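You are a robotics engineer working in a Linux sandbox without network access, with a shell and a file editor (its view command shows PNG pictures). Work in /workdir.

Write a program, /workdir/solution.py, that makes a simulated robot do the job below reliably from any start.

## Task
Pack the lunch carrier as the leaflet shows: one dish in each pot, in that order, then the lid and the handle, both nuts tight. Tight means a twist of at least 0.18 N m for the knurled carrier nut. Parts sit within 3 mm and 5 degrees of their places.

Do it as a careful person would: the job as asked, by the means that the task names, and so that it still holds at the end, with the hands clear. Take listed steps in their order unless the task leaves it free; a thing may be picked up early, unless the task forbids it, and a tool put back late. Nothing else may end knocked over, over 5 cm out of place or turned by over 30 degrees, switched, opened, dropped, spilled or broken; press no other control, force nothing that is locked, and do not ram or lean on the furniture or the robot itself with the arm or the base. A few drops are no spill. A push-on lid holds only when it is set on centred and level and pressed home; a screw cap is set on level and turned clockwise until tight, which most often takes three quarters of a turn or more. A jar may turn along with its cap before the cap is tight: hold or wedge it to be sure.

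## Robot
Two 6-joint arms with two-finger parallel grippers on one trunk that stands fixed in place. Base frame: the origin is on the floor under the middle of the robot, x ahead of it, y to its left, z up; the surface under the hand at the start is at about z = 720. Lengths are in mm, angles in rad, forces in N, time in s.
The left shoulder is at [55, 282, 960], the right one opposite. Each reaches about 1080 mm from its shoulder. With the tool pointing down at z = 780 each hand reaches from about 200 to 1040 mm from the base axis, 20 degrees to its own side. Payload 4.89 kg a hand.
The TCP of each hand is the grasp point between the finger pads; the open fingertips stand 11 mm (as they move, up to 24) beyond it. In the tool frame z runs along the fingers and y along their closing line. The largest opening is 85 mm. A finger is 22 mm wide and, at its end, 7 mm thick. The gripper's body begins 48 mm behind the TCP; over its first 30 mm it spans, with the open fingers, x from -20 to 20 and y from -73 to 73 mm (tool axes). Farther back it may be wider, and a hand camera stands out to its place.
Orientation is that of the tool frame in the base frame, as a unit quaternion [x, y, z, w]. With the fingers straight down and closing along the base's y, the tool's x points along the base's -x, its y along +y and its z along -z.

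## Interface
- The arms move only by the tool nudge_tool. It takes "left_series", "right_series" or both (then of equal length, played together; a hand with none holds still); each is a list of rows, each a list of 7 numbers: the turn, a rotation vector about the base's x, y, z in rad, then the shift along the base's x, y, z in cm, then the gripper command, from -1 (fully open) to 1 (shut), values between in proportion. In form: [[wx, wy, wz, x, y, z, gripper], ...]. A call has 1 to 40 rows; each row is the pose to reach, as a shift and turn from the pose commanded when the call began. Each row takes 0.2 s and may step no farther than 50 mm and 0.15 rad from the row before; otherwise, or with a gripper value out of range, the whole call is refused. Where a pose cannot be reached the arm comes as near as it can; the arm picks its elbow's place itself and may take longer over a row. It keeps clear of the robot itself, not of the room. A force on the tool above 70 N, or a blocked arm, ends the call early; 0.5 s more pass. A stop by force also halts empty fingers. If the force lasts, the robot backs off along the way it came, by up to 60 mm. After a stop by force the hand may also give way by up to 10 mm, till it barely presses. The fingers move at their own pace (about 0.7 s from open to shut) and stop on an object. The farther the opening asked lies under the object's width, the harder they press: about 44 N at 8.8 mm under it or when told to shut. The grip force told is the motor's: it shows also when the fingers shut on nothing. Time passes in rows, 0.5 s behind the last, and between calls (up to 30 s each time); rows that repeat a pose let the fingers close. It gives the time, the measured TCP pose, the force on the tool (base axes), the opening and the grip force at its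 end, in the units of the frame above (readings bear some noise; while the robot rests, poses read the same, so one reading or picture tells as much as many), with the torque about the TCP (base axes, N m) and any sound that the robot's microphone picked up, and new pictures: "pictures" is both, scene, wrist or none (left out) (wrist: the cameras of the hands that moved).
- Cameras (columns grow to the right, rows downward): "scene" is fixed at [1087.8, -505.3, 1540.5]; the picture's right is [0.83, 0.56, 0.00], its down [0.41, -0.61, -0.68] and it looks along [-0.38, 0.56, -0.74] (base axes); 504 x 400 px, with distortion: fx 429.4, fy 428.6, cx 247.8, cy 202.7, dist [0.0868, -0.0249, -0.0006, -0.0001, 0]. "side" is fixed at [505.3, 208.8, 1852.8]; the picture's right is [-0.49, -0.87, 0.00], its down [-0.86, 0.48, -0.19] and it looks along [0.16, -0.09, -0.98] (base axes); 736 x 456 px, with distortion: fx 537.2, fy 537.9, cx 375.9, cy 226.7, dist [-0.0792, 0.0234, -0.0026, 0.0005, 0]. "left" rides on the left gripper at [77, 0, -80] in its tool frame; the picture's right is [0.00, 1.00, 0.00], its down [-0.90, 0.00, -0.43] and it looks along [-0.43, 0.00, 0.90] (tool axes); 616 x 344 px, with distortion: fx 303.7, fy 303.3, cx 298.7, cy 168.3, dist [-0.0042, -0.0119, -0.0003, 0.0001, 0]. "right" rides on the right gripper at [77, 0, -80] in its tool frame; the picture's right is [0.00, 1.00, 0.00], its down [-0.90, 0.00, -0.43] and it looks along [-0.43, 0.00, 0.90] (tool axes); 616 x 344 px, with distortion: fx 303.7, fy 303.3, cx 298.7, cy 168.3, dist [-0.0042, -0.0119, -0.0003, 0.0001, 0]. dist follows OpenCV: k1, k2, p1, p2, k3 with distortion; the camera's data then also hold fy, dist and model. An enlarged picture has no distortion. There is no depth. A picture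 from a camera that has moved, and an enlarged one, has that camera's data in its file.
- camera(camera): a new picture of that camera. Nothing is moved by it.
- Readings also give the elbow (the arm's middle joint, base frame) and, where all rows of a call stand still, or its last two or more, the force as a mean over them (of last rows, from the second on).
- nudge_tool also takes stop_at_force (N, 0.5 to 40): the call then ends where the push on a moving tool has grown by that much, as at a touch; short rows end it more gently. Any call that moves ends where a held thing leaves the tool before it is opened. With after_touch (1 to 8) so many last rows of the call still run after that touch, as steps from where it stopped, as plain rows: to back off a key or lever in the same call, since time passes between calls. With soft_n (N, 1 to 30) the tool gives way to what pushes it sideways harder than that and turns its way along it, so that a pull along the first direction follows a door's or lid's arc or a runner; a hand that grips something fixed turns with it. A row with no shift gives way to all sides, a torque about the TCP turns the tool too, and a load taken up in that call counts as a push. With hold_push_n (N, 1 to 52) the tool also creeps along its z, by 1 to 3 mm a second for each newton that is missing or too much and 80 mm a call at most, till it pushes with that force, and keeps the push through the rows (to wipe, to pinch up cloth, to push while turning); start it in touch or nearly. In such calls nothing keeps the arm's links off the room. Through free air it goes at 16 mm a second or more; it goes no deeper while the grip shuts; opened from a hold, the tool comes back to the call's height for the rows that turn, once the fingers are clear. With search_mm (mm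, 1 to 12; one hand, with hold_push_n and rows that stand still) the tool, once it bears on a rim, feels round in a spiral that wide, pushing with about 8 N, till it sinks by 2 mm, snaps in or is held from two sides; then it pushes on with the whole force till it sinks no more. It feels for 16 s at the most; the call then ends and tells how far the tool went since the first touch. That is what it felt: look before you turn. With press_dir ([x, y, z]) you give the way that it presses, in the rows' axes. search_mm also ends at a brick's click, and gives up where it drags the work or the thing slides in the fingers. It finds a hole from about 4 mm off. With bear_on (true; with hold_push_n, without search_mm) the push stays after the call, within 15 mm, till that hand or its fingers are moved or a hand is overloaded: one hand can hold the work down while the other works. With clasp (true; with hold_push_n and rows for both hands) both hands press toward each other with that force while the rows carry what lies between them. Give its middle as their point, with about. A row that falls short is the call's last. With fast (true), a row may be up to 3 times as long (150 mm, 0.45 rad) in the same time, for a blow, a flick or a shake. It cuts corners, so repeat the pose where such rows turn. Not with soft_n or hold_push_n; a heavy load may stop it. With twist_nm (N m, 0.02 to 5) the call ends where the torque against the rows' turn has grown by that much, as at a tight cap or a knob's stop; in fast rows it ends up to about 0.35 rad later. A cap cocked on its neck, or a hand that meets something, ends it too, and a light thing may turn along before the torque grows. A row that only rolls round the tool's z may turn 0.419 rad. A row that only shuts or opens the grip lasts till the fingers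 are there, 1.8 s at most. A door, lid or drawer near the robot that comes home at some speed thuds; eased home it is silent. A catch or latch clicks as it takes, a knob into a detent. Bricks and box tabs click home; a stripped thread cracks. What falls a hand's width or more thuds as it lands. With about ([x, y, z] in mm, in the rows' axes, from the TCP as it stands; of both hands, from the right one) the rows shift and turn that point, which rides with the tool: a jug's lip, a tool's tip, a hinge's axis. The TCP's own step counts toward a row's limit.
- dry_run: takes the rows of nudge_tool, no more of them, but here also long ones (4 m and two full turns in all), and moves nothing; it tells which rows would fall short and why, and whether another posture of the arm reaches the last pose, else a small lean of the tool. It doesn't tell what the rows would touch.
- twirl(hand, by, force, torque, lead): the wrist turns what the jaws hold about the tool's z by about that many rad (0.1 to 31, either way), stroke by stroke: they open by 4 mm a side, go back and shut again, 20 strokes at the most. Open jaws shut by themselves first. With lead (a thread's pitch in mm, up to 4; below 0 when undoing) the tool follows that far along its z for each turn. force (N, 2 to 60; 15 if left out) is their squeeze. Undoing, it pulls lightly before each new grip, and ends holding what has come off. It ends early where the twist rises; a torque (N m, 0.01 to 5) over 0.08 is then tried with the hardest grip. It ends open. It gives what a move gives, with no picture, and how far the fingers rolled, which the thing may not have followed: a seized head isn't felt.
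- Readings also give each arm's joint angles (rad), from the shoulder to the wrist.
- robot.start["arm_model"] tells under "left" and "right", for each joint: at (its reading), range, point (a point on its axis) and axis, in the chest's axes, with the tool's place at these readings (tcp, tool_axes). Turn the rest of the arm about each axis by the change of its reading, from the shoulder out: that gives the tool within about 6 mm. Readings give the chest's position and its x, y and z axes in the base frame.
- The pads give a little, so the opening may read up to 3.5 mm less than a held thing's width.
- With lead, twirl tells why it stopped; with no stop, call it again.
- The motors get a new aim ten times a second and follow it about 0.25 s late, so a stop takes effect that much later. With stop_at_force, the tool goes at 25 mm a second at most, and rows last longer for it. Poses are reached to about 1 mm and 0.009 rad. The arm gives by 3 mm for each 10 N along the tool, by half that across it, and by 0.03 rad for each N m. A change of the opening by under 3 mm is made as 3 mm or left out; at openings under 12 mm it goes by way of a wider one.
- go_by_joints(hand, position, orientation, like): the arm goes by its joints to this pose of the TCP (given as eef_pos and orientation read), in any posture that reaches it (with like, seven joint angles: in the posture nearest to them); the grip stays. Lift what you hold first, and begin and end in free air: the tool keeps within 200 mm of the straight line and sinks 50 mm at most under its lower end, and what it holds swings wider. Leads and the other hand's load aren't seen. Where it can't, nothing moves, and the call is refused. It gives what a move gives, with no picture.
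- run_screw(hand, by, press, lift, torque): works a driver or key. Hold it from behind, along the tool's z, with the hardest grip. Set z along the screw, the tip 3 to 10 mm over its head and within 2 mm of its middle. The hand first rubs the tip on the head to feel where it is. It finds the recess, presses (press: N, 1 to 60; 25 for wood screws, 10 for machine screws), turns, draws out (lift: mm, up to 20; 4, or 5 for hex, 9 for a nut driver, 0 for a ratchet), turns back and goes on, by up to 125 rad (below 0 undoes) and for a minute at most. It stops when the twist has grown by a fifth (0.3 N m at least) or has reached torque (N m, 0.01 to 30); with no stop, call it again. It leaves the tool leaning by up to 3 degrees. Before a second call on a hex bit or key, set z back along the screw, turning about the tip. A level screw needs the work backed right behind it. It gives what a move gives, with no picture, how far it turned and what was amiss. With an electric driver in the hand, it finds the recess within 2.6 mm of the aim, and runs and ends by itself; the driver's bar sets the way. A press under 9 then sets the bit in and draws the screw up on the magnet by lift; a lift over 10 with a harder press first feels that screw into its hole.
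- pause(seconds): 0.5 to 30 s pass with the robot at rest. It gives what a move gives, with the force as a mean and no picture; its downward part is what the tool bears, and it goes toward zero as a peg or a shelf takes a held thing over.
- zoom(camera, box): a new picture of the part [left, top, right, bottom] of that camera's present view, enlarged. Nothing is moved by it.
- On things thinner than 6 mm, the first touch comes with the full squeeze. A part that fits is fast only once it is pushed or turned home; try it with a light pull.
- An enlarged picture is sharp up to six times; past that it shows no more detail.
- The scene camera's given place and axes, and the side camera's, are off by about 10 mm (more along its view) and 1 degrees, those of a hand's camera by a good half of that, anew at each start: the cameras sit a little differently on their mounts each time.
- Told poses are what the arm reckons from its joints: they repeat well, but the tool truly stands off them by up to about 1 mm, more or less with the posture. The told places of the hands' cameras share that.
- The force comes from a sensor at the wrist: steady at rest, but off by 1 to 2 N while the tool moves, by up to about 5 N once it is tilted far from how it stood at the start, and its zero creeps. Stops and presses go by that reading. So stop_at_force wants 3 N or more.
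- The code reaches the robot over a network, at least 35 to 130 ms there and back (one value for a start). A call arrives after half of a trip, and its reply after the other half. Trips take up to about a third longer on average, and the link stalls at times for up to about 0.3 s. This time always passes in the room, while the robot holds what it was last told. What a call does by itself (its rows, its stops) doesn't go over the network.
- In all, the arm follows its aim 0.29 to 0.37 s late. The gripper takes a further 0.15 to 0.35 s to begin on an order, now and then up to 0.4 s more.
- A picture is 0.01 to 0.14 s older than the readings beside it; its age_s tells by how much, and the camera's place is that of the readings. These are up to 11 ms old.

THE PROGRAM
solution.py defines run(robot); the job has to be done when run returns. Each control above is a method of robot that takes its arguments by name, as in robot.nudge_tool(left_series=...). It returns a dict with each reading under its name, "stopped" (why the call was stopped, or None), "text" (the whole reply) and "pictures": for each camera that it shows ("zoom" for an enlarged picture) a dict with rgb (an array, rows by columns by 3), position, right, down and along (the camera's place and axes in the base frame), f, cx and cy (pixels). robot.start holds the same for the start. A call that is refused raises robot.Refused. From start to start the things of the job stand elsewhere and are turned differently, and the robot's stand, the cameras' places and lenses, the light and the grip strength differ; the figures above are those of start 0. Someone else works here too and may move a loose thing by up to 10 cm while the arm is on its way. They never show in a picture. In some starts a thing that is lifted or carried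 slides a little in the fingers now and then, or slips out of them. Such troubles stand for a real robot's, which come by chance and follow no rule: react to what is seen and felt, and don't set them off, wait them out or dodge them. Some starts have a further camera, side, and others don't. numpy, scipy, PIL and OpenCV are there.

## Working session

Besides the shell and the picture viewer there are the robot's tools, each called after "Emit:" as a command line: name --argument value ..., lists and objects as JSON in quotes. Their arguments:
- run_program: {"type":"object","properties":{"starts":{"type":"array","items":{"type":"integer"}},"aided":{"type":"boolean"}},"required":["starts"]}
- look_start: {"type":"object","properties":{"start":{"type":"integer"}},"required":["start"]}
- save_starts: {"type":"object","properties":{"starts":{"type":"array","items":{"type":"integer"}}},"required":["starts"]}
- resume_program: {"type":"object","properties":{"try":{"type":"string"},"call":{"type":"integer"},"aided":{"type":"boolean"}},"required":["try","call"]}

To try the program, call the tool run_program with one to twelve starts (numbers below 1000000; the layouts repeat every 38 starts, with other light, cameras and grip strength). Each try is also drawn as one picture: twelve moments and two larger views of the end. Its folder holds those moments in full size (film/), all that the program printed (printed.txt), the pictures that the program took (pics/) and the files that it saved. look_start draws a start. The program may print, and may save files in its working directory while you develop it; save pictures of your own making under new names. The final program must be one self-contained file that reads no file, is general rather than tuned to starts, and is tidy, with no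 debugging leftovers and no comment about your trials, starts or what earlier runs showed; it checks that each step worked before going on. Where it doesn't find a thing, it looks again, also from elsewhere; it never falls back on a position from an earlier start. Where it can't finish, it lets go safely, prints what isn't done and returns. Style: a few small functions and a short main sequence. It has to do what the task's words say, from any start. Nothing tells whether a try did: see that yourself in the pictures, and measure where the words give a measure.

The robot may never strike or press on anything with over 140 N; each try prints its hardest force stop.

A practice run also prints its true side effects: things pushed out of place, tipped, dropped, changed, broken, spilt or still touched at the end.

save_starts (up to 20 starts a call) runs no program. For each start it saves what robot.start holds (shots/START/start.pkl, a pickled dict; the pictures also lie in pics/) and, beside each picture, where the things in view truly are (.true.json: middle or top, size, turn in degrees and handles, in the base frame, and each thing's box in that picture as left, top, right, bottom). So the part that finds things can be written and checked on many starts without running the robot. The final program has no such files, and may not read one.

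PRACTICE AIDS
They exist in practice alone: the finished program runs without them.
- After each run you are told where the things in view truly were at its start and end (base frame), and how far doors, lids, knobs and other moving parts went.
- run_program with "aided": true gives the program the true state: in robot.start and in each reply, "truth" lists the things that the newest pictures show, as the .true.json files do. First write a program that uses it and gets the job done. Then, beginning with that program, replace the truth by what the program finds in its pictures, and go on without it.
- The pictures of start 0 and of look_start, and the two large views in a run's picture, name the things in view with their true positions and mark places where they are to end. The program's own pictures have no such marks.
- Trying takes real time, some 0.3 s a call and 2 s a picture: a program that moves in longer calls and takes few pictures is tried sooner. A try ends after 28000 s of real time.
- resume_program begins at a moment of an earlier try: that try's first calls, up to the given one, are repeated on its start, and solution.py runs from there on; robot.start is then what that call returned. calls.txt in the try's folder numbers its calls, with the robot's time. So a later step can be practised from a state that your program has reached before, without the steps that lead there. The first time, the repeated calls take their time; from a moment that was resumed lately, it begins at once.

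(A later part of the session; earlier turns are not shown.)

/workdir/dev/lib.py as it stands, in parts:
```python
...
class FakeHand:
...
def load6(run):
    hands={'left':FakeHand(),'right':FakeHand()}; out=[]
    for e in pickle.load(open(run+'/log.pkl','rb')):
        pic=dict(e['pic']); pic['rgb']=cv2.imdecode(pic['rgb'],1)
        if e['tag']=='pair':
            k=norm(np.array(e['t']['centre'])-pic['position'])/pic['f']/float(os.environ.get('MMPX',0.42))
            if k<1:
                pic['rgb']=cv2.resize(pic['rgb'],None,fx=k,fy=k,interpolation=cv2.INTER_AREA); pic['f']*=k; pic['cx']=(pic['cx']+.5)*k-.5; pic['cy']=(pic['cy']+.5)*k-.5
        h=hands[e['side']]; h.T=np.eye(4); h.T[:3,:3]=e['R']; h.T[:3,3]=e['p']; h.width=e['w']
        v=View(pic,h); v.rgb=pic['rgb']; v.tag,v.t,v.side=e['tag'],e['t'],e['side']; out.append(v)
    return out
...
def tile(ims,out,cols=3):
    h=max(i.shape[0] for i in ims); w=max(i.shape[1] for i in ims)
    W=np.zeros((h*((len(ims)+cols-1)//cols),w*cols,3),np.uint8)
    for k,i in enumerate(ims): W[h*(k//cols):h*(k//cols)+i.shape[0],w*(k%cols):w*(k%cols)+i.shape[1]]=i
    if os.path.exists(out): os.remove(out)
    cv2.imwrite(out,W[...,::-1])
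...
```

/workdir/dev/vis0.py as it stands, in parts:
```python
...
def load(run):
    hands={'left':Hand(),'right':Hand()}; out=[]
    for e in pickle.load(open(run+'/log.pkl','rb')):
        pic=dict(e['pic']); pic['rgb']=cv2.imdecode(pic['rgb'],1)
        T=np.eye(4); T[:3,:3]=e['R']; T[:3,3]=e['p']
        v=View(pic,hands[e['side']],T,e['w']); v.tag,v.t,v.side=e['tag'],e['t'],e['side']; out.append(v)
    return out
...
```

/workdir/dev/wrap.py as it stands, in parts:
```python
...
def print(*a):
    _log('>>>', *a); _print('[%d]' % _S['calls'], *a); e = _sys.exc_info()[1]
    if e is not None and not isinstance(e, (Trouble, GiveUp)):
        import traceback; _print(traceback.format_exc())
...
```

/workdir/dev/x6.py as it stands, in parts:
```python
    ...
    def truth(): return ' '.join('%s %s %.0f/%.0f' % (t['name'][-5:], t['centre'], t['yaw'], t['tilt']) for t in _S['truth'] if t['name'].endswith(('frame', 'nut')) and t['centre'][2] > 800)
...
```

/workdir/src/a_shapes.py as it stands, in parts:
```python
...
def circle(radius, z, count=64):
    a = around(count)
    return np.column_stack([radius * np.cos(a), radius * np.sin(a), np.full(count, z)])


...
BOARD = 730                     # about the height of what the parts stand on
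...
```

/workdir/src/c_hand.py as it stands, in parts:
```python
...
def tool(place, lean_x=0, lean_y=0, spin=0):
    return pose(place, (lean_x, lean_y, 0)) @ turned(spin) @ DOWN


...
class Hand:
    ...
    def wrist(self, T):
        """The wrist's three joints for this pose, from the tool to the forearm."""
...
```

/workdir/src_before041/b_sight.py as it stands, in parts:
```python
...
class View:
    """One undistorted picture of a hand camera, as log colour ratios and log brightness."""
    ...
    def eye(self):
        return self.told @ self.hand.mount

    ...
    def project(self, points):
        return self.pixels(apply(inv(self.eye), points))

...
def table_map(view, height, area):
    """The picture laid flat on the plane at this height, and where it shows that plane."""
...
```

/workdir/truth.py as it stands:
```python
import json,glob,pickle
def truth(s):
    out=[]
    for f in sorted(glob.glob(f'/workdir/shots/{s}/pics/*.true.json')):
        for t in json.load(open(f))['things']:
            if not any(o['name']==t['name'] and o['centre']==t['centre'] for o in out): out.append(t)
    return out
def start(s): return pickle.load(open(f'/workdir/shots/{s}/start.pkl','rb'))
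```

```bash
cd /workdir && cat runs/045_start262/printed.txt | tail -30; grep -n "PACK" runs/045_start262/log.txt | head -40; echo; cat runs/045_start240/printed.txt | tail -30; grep -n "PACK" runs/045_start240/log.txt | head -40
```

```text
[354] Trying again: the pot slipped out of the fingers.
[624] Trying again: the handle slipped out of the fingers.
[718] The job is not done: the handle is not to be found.
[719] END 1186 s
25:[ 151   278 p66] PACK pot
36:[ 189   341 p76] PACK corn cake
48:[ 235   412 p86] PACK pot
62:[ 280   489 p97] PACK pork patty
74:[ 337   582 p107] PACK pot
96:[ 403   685 p126] PACK sauce tub
121:[ 487   804 p146] PACK pot
133:[ 525   867 p156] PACK flan
145:[ 570   932 p166] PACK lid
157:[ 607   984 p176] PACK handle

[178] Trying again: the corn cake slipped out of the fingers.
[639] Trying again: the nut slipped out of the fingers.
[718] Trying again: the nut was not where it had been.
[726] Trying again: no way to grasp the nut.
[738] Trying again: no way to grasp the nut.
[746] Trying again: no way to grasp the nut.
[754] Trying again: no way to grasp the nut.
[762] Trying again: no way to grasp the nut.
[774] Trying again: no way to grasp the nut.
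[786] Trying again: no way to grasp the nut.
[794] Trying again: no way to grasp the nut.
[802] Trying again: no way to grasp the nut.
[814] Trying again: no way to grasp the nut.
[814] The job is not done: the nut could not be put in its place.
[815] END 1302 s
18:[ 107   166 p47] PACK pot
29:[ 147   238 p57] PACK corn cake
52:[ 236   372 p76] PACK pot
64:[ 274   438 p86] PACK pork patty
76:[ 331   531 p96] PACK pot
88:[ 369   597 p106] PACK sauce tub
100:[ 412   660 p116] PACK pot
112:[ 450   722 p126] PACK flan
125:[ 507   810 p136] PACK lid
137:[ 544   866 p146] PACK handle
152:[ 585   925 p158] PACK nut
164:[ 622   986 p168] PACK nut
```

```bash
cd /workdir && sed -n 157,215p runs/045_start262/log.txt | cut -c1-220; echo; sed -n 164,215p runs/045_start240/log.txt | cut -c1-220
```

```text
[ 607   984 p176] PACK handle
[ 607   984 p176] PLAN handle 1 ('left', array([ 0.  , -0.  , -1.54]), array([ 0.  ,  0.  , -1.54])) 0.2s
[ 611   988 p178]  see lid left match 0.87 [813.4 102.6 871.1] yaw -88.0 tilt 0.0 0.1s
[ 611   988 p178]    carrier 0.84 [813.4 102.  729.3] yaw -88.1 tilt 0.0
[ 615   993 p180]  see handle left match 0.93 [678.1  97.7 728.9] yaw -88.1 tilt 0.0 0.1s
[ 619  1001 p181]  see handle left match 0.89 [678.3  97.6 728.6] yaw -88.1 tilt 0.0 0.1s
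[ 624  1010 p181]    stop left stopped in row 5 (left hand): the held thing left the tool;  [678.5, 97.1, 985.8] [0.8, -0.3, 0.3] 0.0 ['heard: thud']
[ 624  1010 p181] >>> Trying again: the handle slipped out of the fingers.
[ 629  1018 p183]  see lid left match 0.87 [813.2 102.5 871.1] yaw -88.0 tilt 0.0 0.1s
[ 629  1018 p183]    carrier 0.84 [813.4 102.  729. ] yaw -88.3 tilt 0.0
[ 633  1023 p185]  see handle left match 0.40 [669.3  77.7 713.7] yaw -38.0 tilt 0.0 3.2s
[ 637  1030 p187]  see handle left match 0.41 [670.1  76.4 723.7] yaw -35.5 tilt 0.0 2.9s
[ 641  1037 p189]  see handle left match 0.48 [813.9 102.1 877.4] yaw -88.2 tilt 0.0 3.1s
[ 657  1062 p196]  see handle left match 0.38 [684.3  52.5 686.1] yaw -47.5 tilt 0.0 3.5s
[ 662  1075 p198]  see handle right match 0.37 [ 963.5 -120.8  776.7] yaw -3.2 tilt 0.0 3.5s
[ 679  1104 p205]  see handle left match 0.42 [684.3  62.6 700.4] yaw -36.4 tilt 3.2 3.0s
[ 684  1116 p207]  see handle right match 0.38 [ 946.7 -117.3  738.6] yaw -30.4 tilt 0.0 3.2s
[ 688  1124 p209]  see handle right match 0.30 [688.1  10.2 723.1] yaw -89.1 tilt 0.0 3.1s
[ 705  1154 p216]  see handle left match 0.40 [687.2  56.8 696.6] yaw -39.8 tilt 0.0 3.6s
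[ 709  1161 p218]  see handle left match 0.40 [737.6  27.6 740.2] yaw 52.6 tilt 0.0 3.7s
[ 714  1173 p220]  see handle right match 0.35 [ 947.1 -117.2  738.2] yaw -29.7 tilt 0.0 3.3s
[ 718  1180 p222]  see handle right match 0.37 [1030.4  -13.5  760.9] yaw 22.9 tilt 0.0 3.1s
[ 718  1180 p222] >>> The job is not done: the handle is not to be found.
[ 719  1186 p222] >>> END 1186 s

[ 622   986 p168] PACK nut
[ 622   986 p168] PLAN nut 1 ('right', array([-0. , -0.1,  0. ]), array([ 0.1 , -0.  ,  1.57])) 1.1s
[ 626   991 p170]  see handle right match 0.81 [794.5 -33.7 878.8] yaw -89.7 tilt 0.0 3.1s
[ 626   991 p170]    carrier 0.77 [794.4 -32.5 728.6] yaw -90.0 tilt 0.0
[ 630   999 p172]  see nut right match 0.97 [ 926.8 -168.1  719.4] yaw 2.4 tilt 0.0 0.1s
[ 634  1005 p173]  see nut right match 0.97 [ 926.7 -168.1  719.4] yaw 7.0 tilt 0.0 0.1s
[ 639  1015 p173]    stop right stopped in row 6 (right hand): the held thing left the tool; [924.5, -168.2, 985.1] [-0.3, 0.1, -0.5] 23.0 ['heard: thud']
[ 639  1015 p173] >>> Trying again: the nut slipped out of the fingers.
[ 644  1021 p175]  see handle right match 0.82 [794.6 -33.6 878.5] yaw -89.8 tilt 0.0 3.2s
[ 644  1021 p175]    carrier 0.79 [794.4 -32.4 728.6] yaw -90.1 tilt 0.0
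[ 648  1029 p177]  see nut right match 0.12 [ 910.6 -156.1  750.8] yaw -87.1 tilt 91.1 2.2s
[ 652  1035 p179]  see nut right match 0.11 [ 891.  -176.3  805.8] yaw -67.6 tilt 0.0 2.4s
[ 657  1046 p181]  see nut left match 0.75 [794.4  23.5 865.3] yaw 85.1 tilt 33.9 2.2s
[ 657  1046 p181]    implausible nut
[ 672  1068 p188]  see nut right match 0.21 [892.4  -9.1 780.1] yaw 3.7 tilt 36.8 2.3s
[ 677  1079 p190]  see nut left match 0.18 [963.3  -5.5 726.9] yaw 91.1 tilt 39.6 1.9s
[ 682  1090 p192]  see nut right match 0.19 [ 957.2 -120.6  708.6] yaw 94.2 tilt 44.5 2.0s
[ 686  1096 p194]  see nut right match 0.79 [993.3 -82.1 713.5] yaw -5.7 tilt 0.0 2.1s
[ 686  1096 p194]    implausible nut
[ 690  1101 p196]  see nut right match 0.16 [895.1 -24.  766.9] yaw 45.3 tilt 0.0 2.2s
[ 706  1126 p203]  see nut right match 0.00 [887.5 -30.5 734.5] yaw 16.5 tilt 0.0 1.3s
[ 710  1131 p205]  see nut right match 0.30 [ 880.8 -101.2  733.6] yaw 88.1 tilt 61.6 2.1s
[ 714  1138 p207]  see nut right match 0.21 [903.  -16.6 696.4] yaw -5.5 tilt 0.0 1.6s
[ 718  1144 p209]  see nut right match 0.79 [993.4 -82.3 735. ] yaw -175.5 tilt 175.7 2.3s
[ 718  1144 p209] >>> Trying again: the nut was not where it had been.
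[ 722  1150 p211]  see handle right match 0.86 [794.2 -33.8 878.7] yaw -89.7 tilt 0.0 0.2s
[ 722  1150 p211]    carrier 0.80 [794.1 -32.4 728.7] yaw -90.1 tilt 0.0
[ 726  1155 p213]  see nut right match 0.78 [993.3 -82.3 735.3] yaw -175.4 tilt 175.8 2.3s
[ 726  1155 p213] PLAN nut 1 None 0.1s
[ 726  1155 p213] PLAN nut 6 None 0.2s
[ 726  1155 p213] PLAN nut 12 None 0.1s
[ 726  1155 p213] PLAN nut 12 None 0.2s
[ 726  1155 p213] PLAN nut 12 None 0.1s
[ 726  1155 p213] PLAN nut 12 None 0.2s
[ 726  1155 p213] >>> Trying again: no way to grasp the nut.
[ 730  1162 p215]  see handle right match 0.86 [794.4 -33.8 878.8] yaw -89.7 tilt 0.0 0.2s
[ 730  1162 p215]    carrier 0.80 [794.5 -32.5 728.6] yaw -90.1 tilt 0.0
[ 734  1168 p217]  see nut right match 0.76 [993.4 -82.4 713.6] yaw 174.8 tilt 0.0 2.2s
[ 734  1168 p217]    implausible nut
[ 738  1173 p219]  see nut right match 0.79 [993.4 -82.2 735.2] yaw -165.0 tilt 176.1 2.1s
[ 738  1173 p219] PLAN nut 1 None 0.2s
[ 738  1173 p219] PLAN nut 6 None 0.2s
[ 738  1173 p219] PLAN nut 12 None 0.2s
[ 738  1173 p219] PLAN nut 12 None 0.2s
[ 738  1173 p219] PLAN nut 12 None 0.2s
[ 738  1173 p219] PLAN nut 12 None 0.2s
[ 738  1173 p219] >>> Trying again: no way to grasp the nut.
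[ 742  1180 p221]  see handle right match 0.87 [794.4 -33.5 878.7] yaw -89.7 tilt 0.0 0.1s
[ 742  1180 p221]    carrier 0.80 [794.3 -32.2 728.6] yaw -90.1 tilt 0.0
[ 746  1185 p223]  see nut right match 0.78 [993.2 -82.4 735.5] yaw -175.0 tilt 175.8 2.2s
[ 746  1185 p223] PLAN nut 1 None 0.2s
[ 746  1185 p223] PLAN nut 6 None 0.2s
```

View /workdir/runs/045_start262/film.png

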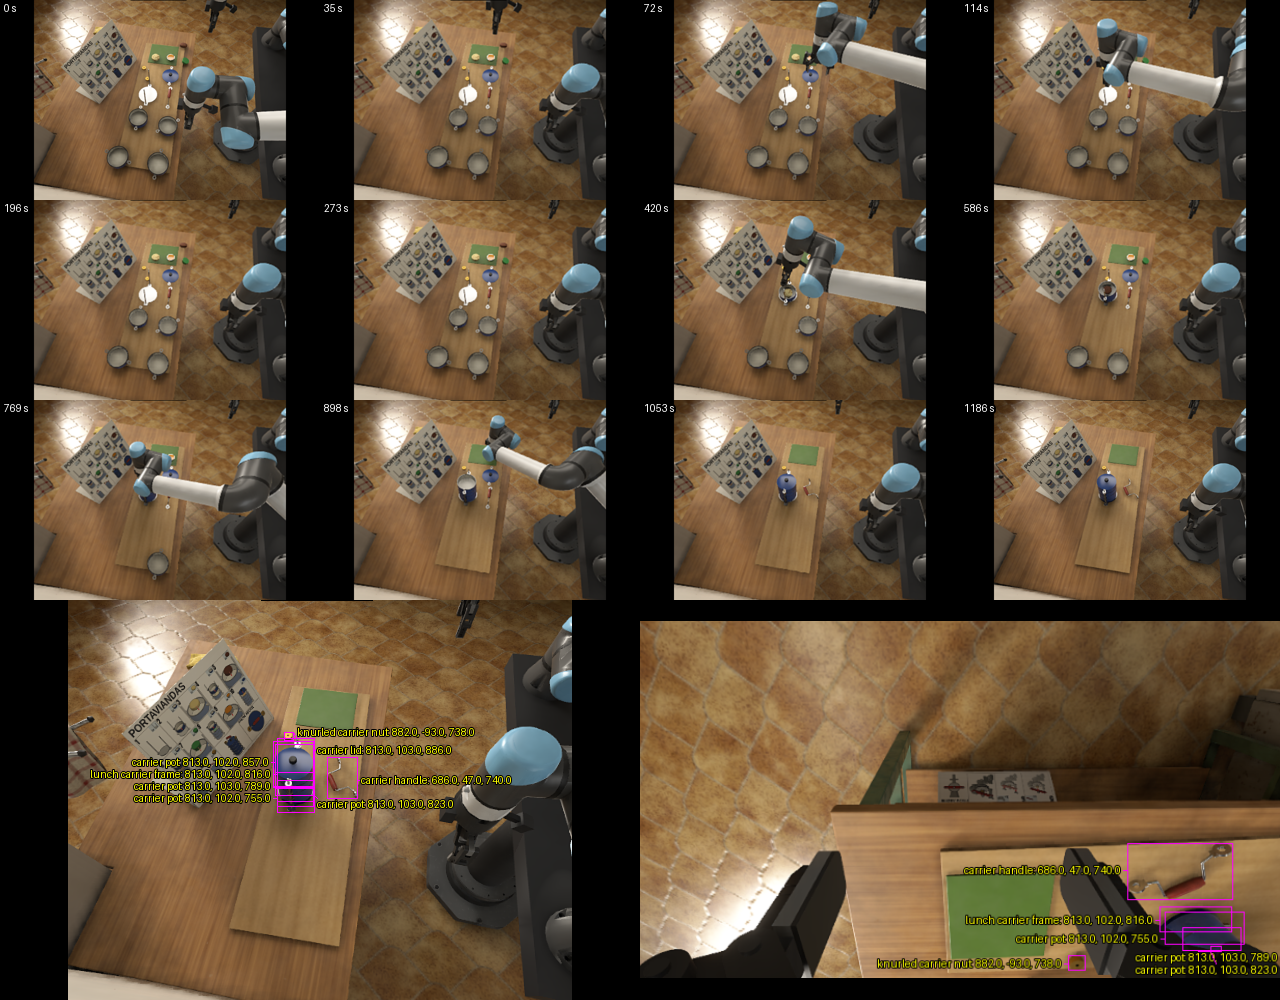

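View /workdir/runs/045_start240/film.png

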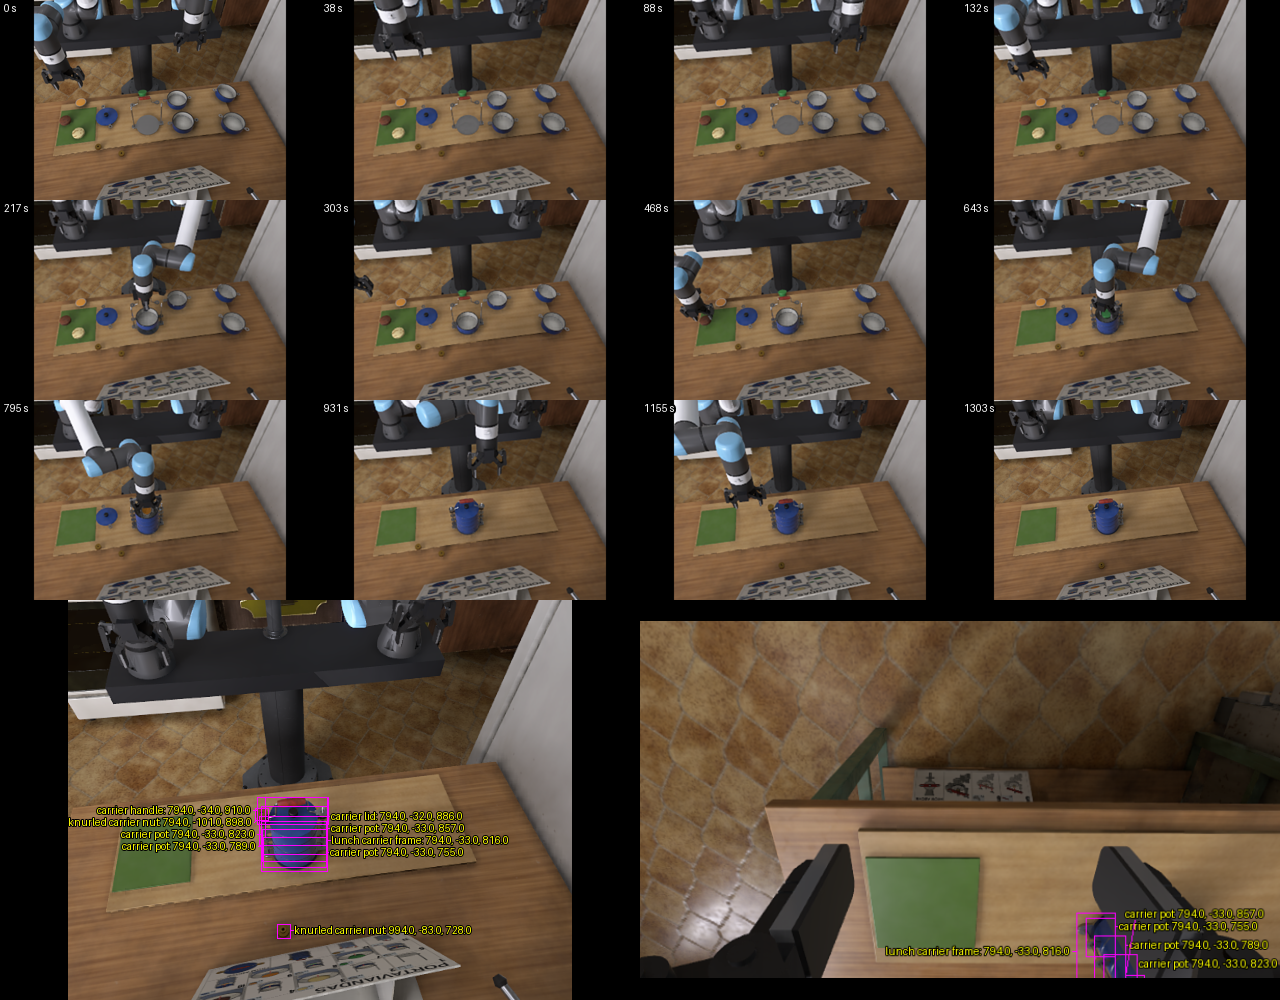

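```bash
cd /workdir && for d in runs/045_start*/; do echo "== $d"; grep -E "pinch|release (corn|pork|sauce|flan)" $d/log.txt | sed -E 's/^\[ *([0-9]+) +[0-9]+ p[0-9]+\] +/\1 /' | sed -E 's/release ([a-z ]+)\[.*\] gf/   gf/' | tr '\n' ' ' | sed -E 's/ ([0-9]+ pinch)/\n\1/g' | cut -c1-150; echo; done
```

```text
== runs/045_start237/
162 pinch corn cake opening 49.8 width 50.0 forces [1.86] short -0.1 calls 10 171    gf 1.4
246 pinch pork patty opening 51.5 width 51.6 forces [1.98] short 0.2 calls 10 255    gf 2.4
327 pinch sauce tub opening 47.0 width 48.0 forces [4.02] short 0.4 calls 8 336    gf 4.0
411 pinch flan opening 48.0 width 48.8 forces [1.44] short 0.4 calls 10 420    gf 1.4 

== runs/045_start238/
164 pinch corn cake opening 49.8 width 49.6 forces [2.72] short 0.0 calls 10 173    gf 2.9
249 pinch pork patty opening 51.5 width 51.6 forces [1.38] short 0.2 calls 10 258    gf 1.1
360 pinch sauce tub opening 47.0 width 48.0 forces [4.48] short -0.0 calls 8 369    gf 3.9 

== runs/045_start239/
169 pinch corn cake opening 49.8 width 49.6 forces [2.04] short -0.4 calls 10 178    gf 2.0
253 pinch pork patty opening 51.5 width 51.6 forces [1.76] short -0.8 calls 10 262    gf 1.8
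335 pinch sauce tub opening 47.0 width 48.1 forces [3.28] short 0.0 calls 8 344    gf 2.4
419 pinch flan opening 48.0 width 48.1 forces [1.86] short -0.1 calls 10 428    gf 1.9 

== runs/045_start240/
172 pinch corn cake opening 49.8 width 49.7 forces [2.7] short 0.3 calls 10
215 pinch corn cake opening 49.0 width 48.2 forces [3.2] short -0.2 calls 10 224    gf 3.5
310 pinch pork patty opening 50.7 width 50.8 forces [0.78 1.82] short -0.1 calls 21 319    gf 1.6
391 pinch sauce tub opening 47.0 width 47.5 forces [3.84] short -0.8 calls 8 400    gf 3.5
486 pinch flan opening 47.2 width 46.4 forces [1.26 2.78] short -0.6 calls 21 495    gf 2.0 

== runs/045_start241/
233 pinch corn cake opening 49.8 width 49.6 forces [2.16] short -0.4 calls 10 242    gf 2.0
317 pinch pork patty opening 51.5 width 51.9 forces [1.62] short -0.6 calls 10 326    gf 1.7 

== runs/045_start242/
168 pinch corn cake opening 49.8 width 49.6 forces [2.84] short -0.2 calls 10
220 pinch corn cake opening 49.0 width 49.6 forces [5.48] short -0.8 calls 10
367 pinch pork patty opening 49.9 width 50.0 forces [1.28 0.1  0.04] short -0.2 calls 32
425 pinch pork patty opening 49.9 width 50.0 forces [0.04 0.56 0.  ] short -0.1 calls 31
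482 pinch pork patty opening 49.9 width 50.0 forces [0.04 0.1  0.06] short -0.1 calls 30
539 pinch pork patty opening 49.9 width 50.0 forces [0.06 0.12 0.06] short 0.2 calls 30
587 pinch pork patty opening 50.7 width 51.2 forces [1.2  1.82] short 0.3 calls 21 596    gf 2.0
669 pinch sauce tub opening 47.0 width 48.0 forces [2.62] short 0.2 calls 8 678    gf 4.4
713 pinch sauce tub opening 47.0 width 47.6 forces [5.22] short -0.1 calls 8 720    gf 4.8
795 pinch flan opening 48.0 width 48.0 forces [2.42] short -0.1 calls 10 804    gf 2.3 

== runs/045_start248/
231 pinch corn cake opening 49.8 width 48.8 forces [3.38] short -0.3 calls 10 240    gf 3.7
315 pinch pork patty opening 51.5 width 51.9 forces [2.02] short -0.3 calls 10 324    gf 1.3
396 pinch sauce tub opening 47.0 width 47.6 forces [4.04] short -0.1 calls 8 405    gf 3.8
479 pinch flan opening 48.0 width 47.2 forces [2.42] short -0.0 calls 10 488    gf 2.6 

== runs/045_start256/
170 pinch corn cake opening 49.8 width 49.5 forces [2.28] short -0.4 calls 10 179    gf 2.1
254 pinch pork patty opening 51.5 width 51.9 forces [1.76] short -0.5 calls 10 263    gf 2.1
335 pinch sauce tub opening 47.0 width 48.0 forces [3.36] short -0.4 calls 8 344    gf 3.2
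482 pinch flan opening 48.0 width 48.9 forces [1.36] short -0.6 calls 10 495    gf 1.8 

== runs/045_start257/
184 pinch corn cake opening 48.2 width 46.3 forces [0.1  0.7  1.86] short -0.4 calls 31 193    gf 1.2
318 pinch pork patty opening 49.9 width 49.9 forces [1.16 0.02] short -2.4 calls 26
407 pinch pork patty opening 49.9 width 50.4 forces [0.06 0.06] short -7.8 calls 25
493 pinch pork patty opening 51.5 width 51.5 forces [1.72] short -0.3 calls 10 502    gf 1.8
574 pinch sauce tub opening 47.0 width 48.1 forces [3.84] short 0.4 calls 8 583    gf 3.5
700 pinch flan opening 47.2 width 46.8 forces [1.14 2.14] short 0.4 calls 21 709    gf 2.2 

== runs/045_start258/
172 pinch corn cake opening 49.0 width 47.7 forces [0.04 1.58] short -0.1 calls 20 181    gf 2.3
256 pinch pork patty opening 51.5 width 52.1 forces [1.38] short -0.1 calls 10 265    gf 2.0
339 pinch sauce tub opening 47.0 width 48.1 forces [3.78] short -0.7 calls 8 348    gf 3.8
435 pinch flan opening 47.2 width 47.7 forces [1.08 1.3 ] short -0.3 calls 21 444    gf 1.6 

== runs/045_start262/
214 pinch corn cake opening 49.8 width 49.5 forces [2.08] short 0.0 calls 10 223    gf 3.0
316 pinch pork patty opening 50.7 width 51.1 forces [1.28 1.44] short -0.4 calls 21 325    gf 1.9
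425 pinch sauce tub opening 47.0 width 48.0 forces [5.56] short -0.2 calls 8 434    gf 3.6
468 pinch sauce tub opening 47.0 width 48.0 forces [3.32] short 0.3 calls 8 475    gf 4.0
549 pinch flan opening 48.0 width 48.0 forces [1.62] short -0.2 calls 10 558    gf 1.6 

== runs/045_start264/
178 pinch corn cake opening 49.8 width 49.2 forces [2.32] short 0.2 calls 10 187    gf 2.0
277 pinch pork patty opening 51.5 width 51.5 forces [0.8  1.56] short -0.2 calls 25 290    gf 1.3
363 pinch sauce tub opening 47.0 width 47.9 forces [3.78] short 0.3 calls 8 372    gf 3.9
446 pinch flan opening 48.0 width 45.9 forces [3.16] short 0.5 calls 10 455    gf 3.1 
```

```bash
cd /workdir && cat > dev/t60.py <<'E'
from lib import *
for s in range(38):
    ts=truth(s); f=[t for t in ts if t['name'].endswith('frame')][0]
    pots=sorted([t for t in ts if t['name'].endswith('pot')],key=lambda t:-t['centre'][1])
    nuts=[t for t in ts if t['name'].endswith('nut')]
    names=set(t['name'] for t in ts)
    print(s,np.round(f['centre'][:2]),round(f['yaw']),'pots',[(round(p['centre'][0]),round(p['centre'][1]-f['centre'][1]),round(p['tilt'])) for p in pots[:2]],'nuts',[tuple(np.round(n['centre']).astype(int).tolist()) for n in nuts])
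print(names)
E
PYTHONPATH=dev:$PYTHONPATH python dev/t60.py; grep -h "stop left" runs/045_start{238,241,256}/log.txt | grep -v "left the tool" | cut -c1-200 | awk 'NR%6==1' | head -20
```

```text
0 [749.  70.] -88 pots [(822, 389, 0), (579, 368, 0)] nuts [(819, -49, 738), (833, -151, 738)]
1 [790.  -1.] -89 pots [(822, 446, 12), (660, 352, 0)] nuts [(893, 76, 730), (853, -123, 738)]
2 [855.  -7.] -90 pots [(694, 433, 0), (937, 366, 0)] nuts [(975, 133, 728), (904, -241, 738)]
3 [796. 131.] -91 pots [(876, 404, 0), (656, 399, 0)] nuts [(857, -86, 738), (827, 5, 738)]
4 [812. -23.] -92 pots [(666, 404, 0), (865, 338, 0)] nuts [(878, -158, 738), (898, -212, 738)]
5 [755.  -7.] -90 pots [(800, 447, 11), (589, 429, 0)] nuts [(818, -155, 738), (867, -209, 728)]
6 [855.  -7.] -90 pots [(720, 448, 11), (920, 380, 0)] nuts [(874, -246, 738), (931, -273, 738)]
7 [810.  45.] -92 pots [(869, 421, 0), (674, 409, 0)] nuts [(888, -221, 738), (881, -142, 738)]
8 [755. 143.] -90 pots [(638, 448, 11), (830, 383, 0)] nuts [(791, -10, 738), (866, -77, 728)]
9 [759.  23.] -88 pots [(838, 420, 0), (627, 352, 0)] nuts [(822, -90, 738), (787, -195, 738)]
10 [755.  -7.] -90 pots [(786, 450, 11), (618, 420, 0)] nuts [(836, -261, 738), (787, -126, 738)]
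11 [810.  30.] -89 pots [(691, 415, 0), (897, 412, 0)] nuts [(828, -90, 738), (878, -129, 738)]
12 [794. -33.] -90 pots [(662, 450, 11), (854, 419, 0)] nuts [(927, -169, 728), (883, -272, 738)]
13 [790. -76.] -90 pots [(838, 450, 11), (619, 430, 0)] nuts [(923, 10, 728), (871, -301, 738)]
14 [842.  -2.] -89 pots [(734, 421, 0), (914, 418, 0)] nuts [(924, -271, 738), (930, -204, 738)]
15 [850.  32.] -92 pots [(684, 373, 0), (910, 358, 0)] nuts [(947, -144, 732), (878, -109, 738)]
16 [806. 151.] -88 pots [(846, 424, 0), (679, 334, 0)] nuts [(880, -87, 738), (877, 39, 738)]
17 [839.  30.] -2 pots [(936, 396, 0), (727, 363, 0)] nuts [(992, 194, 728), (949, -173, 738)]
18 [755.  43.] -90 pots [(603, 452, 10), (841, 372, 0)] nuts [(859, -130, 732), (781, -85, 738)]
19 [903. -16.] -89 pots [(967, 400, 0), (765, 389, 0)] nuts [(935, -140, 738), (931, -189, 738)]
20 [758.  47.] -91 pots [(617, 432, 0), (800, 377, 0)] nuts [(823, -216, 738), (841, -149, 738)]
21 [798. -55.] -91 pots [(855, 424, 0), (653, 397, 0)] nuts [(873, -318, 738), (925, 20, 728)]
22 [791.  63.] -90 pots [(647, 418, 0), (866, 411, 0)] nuts [(887, -171, 738), (897, -120, 730)]
23 [801. -51.] -91 pots [(831, 355, 0), (655, 329, 0)] nuts [(873, -218, 738), (825, -202, 738)]
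24 [827.  24.] -98 pots [(685, 388, 0), (905, 353, 0)] nuts [(960, -231, 729), (927, -151, 738)]
25 [856.  61.] -90 pots [(695, 380, 0), (945, 361, 0)] nuts [(912, -151, 738), (915, -55, 738)]
26 [762.  26.] -89 pots [(859, 408, 11), (621, 387, 0)] nuts [(782, -168, 738), (825, -237, 738)]
27 [853.  44.] -92 pots [(720, 439, 0), (917, 395, 0)] nuts [(880, -87, 738), (911, -142, 738)]
28 [846.  -5.] -90 pots [(871, 447, 11), (722, 354, 0)] nuts [(973, -202, 728), (962, -256, 728)]
29 [755.  -7.] -90 pots [(811, 399, 0), (570, 384, 0)] nuts [(830, -191, 738), (869, 43, 728)]
30 [860.  -9.] -93 pots [(925, 425, 0), (755, 361, 0)] nuts [(912, -204, 738), (914, -147, 738)]
31 [753.  41.] -92 pots [(628, 436, 0), (850, 397, 0)] nuts [(812, -156, 738), (788, -103, 738)]
32 [807.   0.] -89 pots [(634, 443, 11), (889, 355, 0)] nuts [(839, -114, 738), (924, -191, 730)]
33 [805.  93.] -90 pots [(856, 405, 0), (645, 365, 0)] nuts [(862, -66, 738), (918, -92, 728)]
34 [813. 102.] -88 pots [(880, 409, 0), (670, 403, 0)] nuts [(882, -93, 738), (841, -10, 738)]
35 [840.  45.] -89 pots [(662, 429, 0), (901, 418, 0)] nuts [(951, -141, 733), (872, -119, 738)]
36 [800. 118.] -89 pots [(826, 419, 0), (618, 379, 0)] nuts [(841, -30, 738), (865, -94, 738)]
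37 [800.  22.] -91 pots [(676, 435, 0), (872, 421, 0)] nuts [(867, -113, 738), (869, -167, 738)]
{'lunch carrier frame', 'little caramel flan', 'lunch board', 'green sauce tub', 'thick corn cake', 'carrier lid', 'knurled carrier nut', 'carrier pot', 'green serving mat', 'pork patty', 'carrier handle'}
[ 127   190 p49]    stop left stopped in row 7 (left hand): the force on the tool changed  [702.3, -7.2, 780.1] [-0.4, -0.2, 0.4] 4.8 []
[ 325   495 p93]    stop left stopped in row 7 (left hand): the force on the tool changed  [807.8, 1.8, 850.3] [0.2, 0.0, -0.5] 4.4 []
[ 404   612 p115]    stop left  [730.4, 82.7, 1060.6] [-0.1, 0.7, -0.4] 84.4 ['stops so far: 1']
[ 414   624 p119]    stop left  [789.4, 400.0, 987.2] [0.1, 0.1, -1.0] 84.4 ['the left forearm leant on something, up to 15 N', 'stops so far: 2']
[ 429   648 p125]    stop left  [736.6, 150.1, 985.3] [-0.8, 0.8, 0.8] 84.4 ['stops so far: 2']
[ 442   671 p129]    stop left  [736.7, 329.8, 984.5] [-1.1, 0.4, 0.8] 84.4 ['stops so far: 3']
[ 454   684 p135]    stop left  [736.1, 330.1, 985.3] [-0.8, 0.5, 0.0] 29.1 ['stops so far: 3']
[ 467   706 p139]    stop left  [730.1, 82.8, 1060.4] [-0.2, 0.4, -0.3] 84.8 ['stops so far: 4']
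[ 477   718 p143]    stop left  [790.4, 401.3, 986.1] [-0.2, 0.0, -0.7] 84.4 ['the left forearm leant on something, up to 14 N', 'stops so far: 5']
[ 492   742 p149]    stop left  [736.8, 150.1, 984.9] [-0.8, 0.7, 0.4] 84.4 ['stops so far: 5']
[ 505   765 p153]    stop left  [736.0, 329.7, 984.1] [-1.0, 0.7, 0.8] 84.4 ['stops so far: 6']
[ 517   778 p159]    stop left  [735.7, 328.9, 984.2] [-1.1, 0.1, 0.5] 29.6 ['stops so far: 6']
[ 530   801 p163]    stop left  [730.3, 82.7, 1060.9] [-0.8, -0.2, -0.5] 84.4 ['stops so far: 7']
[ 540   814 p167]    stop left  [783.6, 389.9, 986.3] [-0.5, 0.2, -1.3] 84.4 ['stops so far: 8']
[ 555   838 p173]    stop left  [736.6, 149.8, 985.2] [-0.4, 0.2, 0.0] 84.4 ['stops so far: 8']
[ 568   861 p177]    stop left  [736.5, 329.6, 984.9] [0.0, 0.4, 1.1] 85.2 ['stops so far: 9']
[ 580   875 p183]    stop left  [735.1, 329.9, 985.3] [-0.6, 0.5, 0.0] 30.0 ['stops so far: 9']
[ 593   908 p187]    stop left  [730.6, 83.1, 1060.1] [-0.4, 0.1, -1.1] 84.4 ['stops so far: 10']
[ 603   922 p191]    stop left  [780.4, 389.2, 985.4] [-0.1, -0.2, -1.6] 84.8 ['stops so far: 11']
[ 618   946 p197]    stop left  [736.4, 150.0, 984.7] [-0.2, 0.4, 0.2] 84.8 ['stops so far: 11']
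```

```bash
cd /workdir && cat > dev/t61.py <<'E'
from lib import *
ims=[]
for run in sorted(glob.glob('runs/045_start*')):
    L=pickle.load(open(run+'/log.pkl','rb')); s=int(run.split('start')[1]); f=[t for t in truth(s%38) if t['name'].endswith('frame')][0]
    n=min(L['pix']); pic=dict(L['pix'][n]); pic['rgb']=cv2.imdecode(pic['rgb'],1)
    h=FakeHand(); h.T,h.width=pic['T'],pic['width']; h.mount=L['states'][min(L['states'])]['hands'][0][0]
    v=View(pic,h); im=pic['rgb'].copy()
    for dy,c in ((575,(0,255,0)),(625,(255,0,0))):
        p=v.project(np.array([[x,f['centre'][1]+dy,720] for x in np.arange(400,1000,20)]))
        for q in p: cv2.circle(im,tuple(np.round(q).astype(int)),2,c,-1)
    cv2.putText(im,str(s),(5,20),0,0.7,(255,255,0),2)
    ims.append(cv2.resize(im,None,fx=0.7,fy=0.7,interpolation=cv2.INTER_AREA)); del L
tile(ims,'o60.png',3)
E
PYTHONPATH=dev:$PYTHONPATH python dev/t61.py
```

```text
(no output)
```

View /workdir/o60.png

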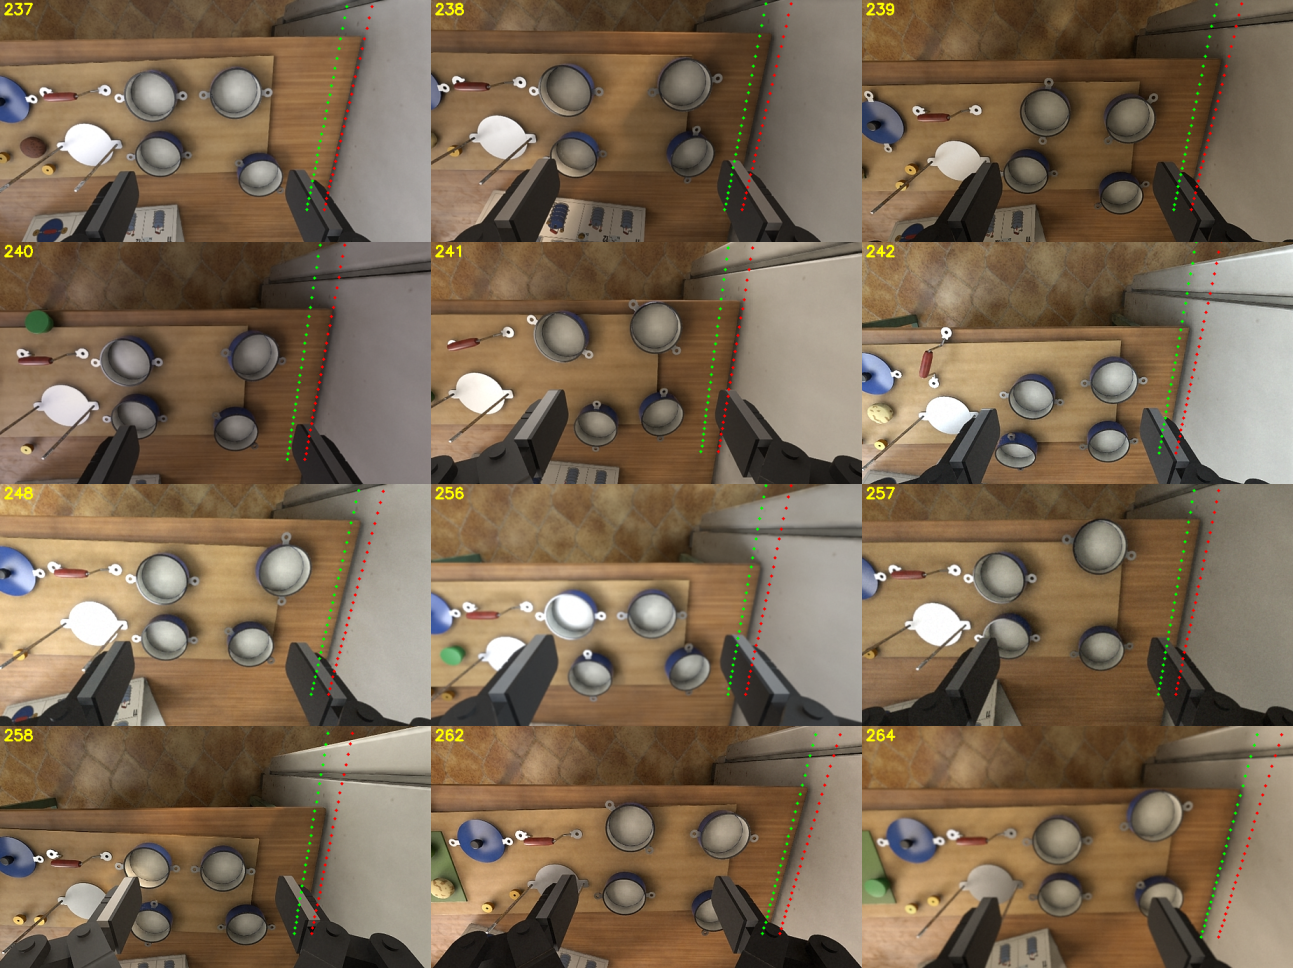

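```bash
cd /workdir && cat > dev/t62.py <<'E'
from lib import *
import re
from truth import start
def table_end(view, wood):
    grid, colours, shown = table_map(view, BOARD - 10, ((550, 850), (300, 800)))
    wooden = shown & ((colours - wood) @ (1, -1, 0) > -0.3)
    share = wooden.sum(axis=0) / np.maximum(shown.sum(axis=0), 20)
    return grid[0, share > 0.4, 1].max(initial=300), share
class R: start=pickle.load(open('shots/0/start.pkl','rb'))
H=Hand(R,'left')
for run in sorted(glob.glob('runs/045_start*')):
    L=pickle.load(open(run+'/log.pkl','rb')); s=int(run.split('start')[1]); f=[t for t in truth(s%38) if t['name'].endswith('frame')][0]
    out=[]
    for m in (np.eye(4),L['states'][min(L['states'])]['hands'][0][0]):
      for n in sorted(L['pix'])[:2]:
        pic=dict(L['pix'][n]); pic['rgb']=cv2.imdecode(pic['rgb'],1)
        h=FakeHand(); h.T,h.width=pic['T'],pic['width']; h.mount=m
        e,share=table_end(View(pic,h),L['states'][min(L['states'])]['hands'][0][1]); out.append(e)
    far=max(H.wrist(p['T'])[2][1] for p in L['pix'].values() if p['side']=='left')
    print(s,'ends',out,'rel',out[2]-f['centre'][1],'farthest wrist in pictures %.0f'%far,'margin %.0f'%(out[2]-far))
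    del L
E
PYTHONPATH=dev:$PYTHONPATH python dev/t62.py; for s in 238 241 256; do grep -B6 -m2 "leant" runs/045_start$s/log.txt | grep -E "PLAN|leant" | cut -c1-190; done; grep -A3 -m1 "^41[2-4]" runs/045_start238/calls.txt | cut -c1-300
```

```text
237 ends [np.int64(645), np.int64(645), np.int64(645), np.int64(642)] rel 622.0 farthest wrist in pictures 462 margin 183
238 ends [np.int64(597), np.int64(597), np.int64(594), np.int64(594)] rel 601.0 farthest wrist in pictures 448 margin 146
239 ends [np.int64(651), np.int64(651), np.int64(642), np.int64(642)] rel 612.0 farthest wrist in pictures 466 margin 176
240 ends [np.int64(597), np.int64(597), np.int64(594), np.int64(591)] rel 627.0 farthest wrist in pictures 492 margin 102
241 ends [np.int64(540), np.int64(537), np.int64(543), np.int64(543)] rel 619.0 farthest wrist in pictures 448 margin 95
242 ends [np.int64(591), np.int64(588), np.int64(594), np.int64(591)] rel 596.0 farthest wrist in pictures 457 margin 137
248 ends [np.int64(639), np.int64(633), np.int64(645), np.int64(642)] rel 598.0 farthest wrist in pictures 530 margin 115
256 ends [np.int64(597), np.int64(600), np.int64(594), np.int64(591)] rel 599.0 farthest wrist in pictures 543 margin 51
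257 ends [np.int64(597), np.int64(597), np.int64(594), np.int64(591)] rel 601.0 farthest wrist in pictures 458 margin 136
258 ends [np.int64(585), np.int64(579), np.int64(594), np.int64(591)] rel 603.0 farthest wrist in pictures 448 margin 146
262 ends [np.int64(687), np.int64(678), np.int64(693), np.int64(690)] rel 591.0 farthest wrist in pictures 569 margin 124
264 ends [np.int64(693), np.int64(681), np.int64(693), np.int64(681)] rel 575.0 farthest wrist in pictures 542 margin 151
[ 381   573 p107] PLAN pot 1 ('left', array([-0.19,  0.01, -0.05]), array([ 0.  , -0.  , -1.57])) 0.2s
[ 392   591 p111]    stop left stopped in row 6 (left hand): the arm was blocked (forearm o [779.9, 389.4, 985.4] [0.0, 0.6, -0.8] 30.0 ['the left forearm leant on something, up to 43 N', 's
[ 413   622 p119]    stop left stopped in row 6 (left hand): the arm was blocked; the comma [789.4, 401.2, 986.8] [0.2, 0.3, -0.7] 29.6 ['the left forearm leant on something, up to 32 N', 's
[ 338   598 p109] PLAN pot 1 ('left', array([-0.19,  0.  , -0.02]), array([-0.  ,  0.  , -1.56])) 0.2s
[ 349   617 p113]    stop left stopped in row 5 (left hand): the arm was blocked; the comma [832.0, 337.2, 985.5] [0.3, -0.9, -0.1] 29.5 ['the left forearm leant on something, up to 21 N', '
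[ 350   619 p113]    stop left  [832.0, 337.2, 985.0] [0.3, -0.5, -0.3] 85.3 ['the left forearm leant on something, up to 7 N', 'stops so far: 1']
[ 356   580 p107] PLAN pot 1 ('left', array([-0.2 ,  0.  ,  0.09]), array([-0.  ,  0.  , -1.56])) 0.1s
[ 367   601 p111]    stop left stopped in row 6 (left hand): the arm was blocked (forearm o [870.8, 399.4, 985.4] [-1.2, -1.9, -0.1] 29.1 ['the left forearm leant on something, up to 47 N', 
[ 368   603 p111]    stop left  [871.3, 399.1, 985.6] [-1.0, -1.3, 0.3] 84.3 ['the left forearm leant on something, up to 12 N', 'stops so far: 1']
412 620.7 s nudge_tool
413 622.5 s nudge_tool
414 624.2 s nudge_tool
415 627.0 s nudge_tool
```

```bash
cd /workdir && cat > dev/t63.py <<'E'
from lib import *
class R: start=pickle.load(open('shots/0/start.pkl','rb'))
H=Hand(R,'left')
for end,p,a in ((594,(779.9,389.4,985.4),(-.19,.01,-.05)),(594,(789.4,401.2,986),(-.19,.01,-.05)),(543,(832,337.2,985.5),(-.19,0,-.02)),(594,(870.8,399.4,985.4),(-.2,0,.09))):
    w=H.wrist(tool(p,*a)); print(end,w.round(),'gap',round(end-w[2,1]))
m=R.start['arm_model']['left']; print({k:np.round(v,2).tolist() for k,v in m.items()})
E
PYTHONPATH=dev:$PYTHONPATH python dev/t63.py; grep -n "PLAN pot\|leant" runs/045_start256/log.txt | cut -c1-200
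```

```text
594 [[ 782.  435. 1223.]
 [ 685.  415. 1228.]
 [ 657.  546. 1228.]] gap 48
594 [[ 792.  447. 1224.]
 [ 694.  425. 1229.]
 [ 665.  556. 1229.]] gap 38
543 [[ 832.  383. 1223.]
 [ 733.  370. 1226.]
 [ 716.  503. 1226.]] gap 40
594 [[ 871.  447. 1223.]
 [ 773.  428. 1227.]
 [ 746.  559. 1227.]] gap 35
19:[ 106   166 p47] PLAN pot 1 ('left', array([-0.  ,  0.  ,  0.03]), array([-0.  ,  0.  , -1.56])) 0.2s
42:[ 191   307 p67] PLAN pot 1 ('left', array([-0.  , -0.  , -1.56]), array([-0.  , -0.  , -1.56])) 0.8s
66:[ 275   449 p87] PLAN pot 1 ('left', array([ 0.1 ,  0.  , -1.56]), array([ 0.1 ,  0.  , -1.56])) 0.3s
90:[ 356   580 p107] PLAN pot 1 ('left', array([-0.2 ,  0.  ,  0.09]), array([-0.  ,  0.  , -1.56])) 0.1s
94:[ 367   601 p111]    stop left stopped in row 6 (left hand): the arm was blocked (forearm o [870.8, 399.4, 985.4] [-1.2, -1.9, -0.1] 29.1 ['the left forearm leant on something, up to 47 N', 'stops 
96:[ 368   603 p111]    stop left  [871.3, 399.1, 985.6] [-1.0, -1.3, 0.3] 84.3 ['the left forearm leant on something, up to 12 N', 'stops so far: 1']
97:[ 369   606 p111]    stop left  [420.0, 331.3, 1049.4] [0.0, -1.0, -0.8] 84.3 ['the left forearm leant on something, up to 14 N', 'stops so far: 1']
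106:[ 378   622 p115] PLAN pot 1 ('left', array([-0.19, -0.1 ,  0.1 ]), array([-0.1 , -0.  , -1.56])) 0.1s
115:[ 388   636 p119]    stop left stopped in row 6 (left hand): the arm was blocked (forearm o [865.0, 400.6, 985.8] [-0.3, -1.2, -0.1] 29.1 ['the left forearm leant on something, up to 31 N', 'stops
117:[ 389   638 p119]    stop left  [865.3, 400.1, 985.6] [-0.7, -1.0, 0.2] 85.2 ['the left forearm leant on something, up to 17 N', 'stops so far: 2']
118:[ 390   641 p119]    stop left  [419.8, 332.0, 1049.1] [0.3, -0.8, -0.5] 85.2 ['the left forearm leant on something, up to 14 N', 'stops so far: 2']
127:[ 399   657 p123] PLAN pot 1 ('left', array([-0.21,  0.1 ,  0.08]), array([ 0.1 ,  0.  , -1.56])) 0.1s
136:[ 409   670 p127]    stop left stopped in row 6 (left hand): the arm was blocked (forearm o [878.7, 399.3, 986.2] [-0.3, -1.0, 0.0] 29.1 ['the left forearm leant on something, up to 67 N', 'stops 
138:[ 410   672 p127]    stop left  [878.9, 398.7, 986.6] [-0.6, -0.9, 0.3] 84.9 ['the left forearm leant on something, up to 17 N', 'stops so far: 3']
139:[ 411   676 p127]    stop left  [419.3, 331.8, 1049.5] [-0.3, -1.3, -0.5] 84.9 ['the left forearm leant on something, up to 18 N', 'stops so far: 3']
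148:[ 420   691 p131] PLAN pot 1 ('left', array([-0.11, -0.29,  0.32]), array([-0.29, -0.06, -1.36])) 0.1sTraceback (most recent call last):
  File "/workdir/dev/t63.py", line 6, in <module>
    m=R.start['arm_model']['left']; print({k:np.round(v,2).tolist() for k,v in m.items()})
                                             ~~~~~~~~^^^^^
    return _wrapfunc(a, 'round', decimals=decimals, out=out)
    return _wrapit(obj, method, *args, **kwds)
    result = getattr(arr, method)(*args, **kwds)
numpy._core._exceptions._UFuncOutputCastingError: Cannot cast ufunc 'multiply' output from dtype('float64') to dtype('bool') with casting rule 'same_kind'
```

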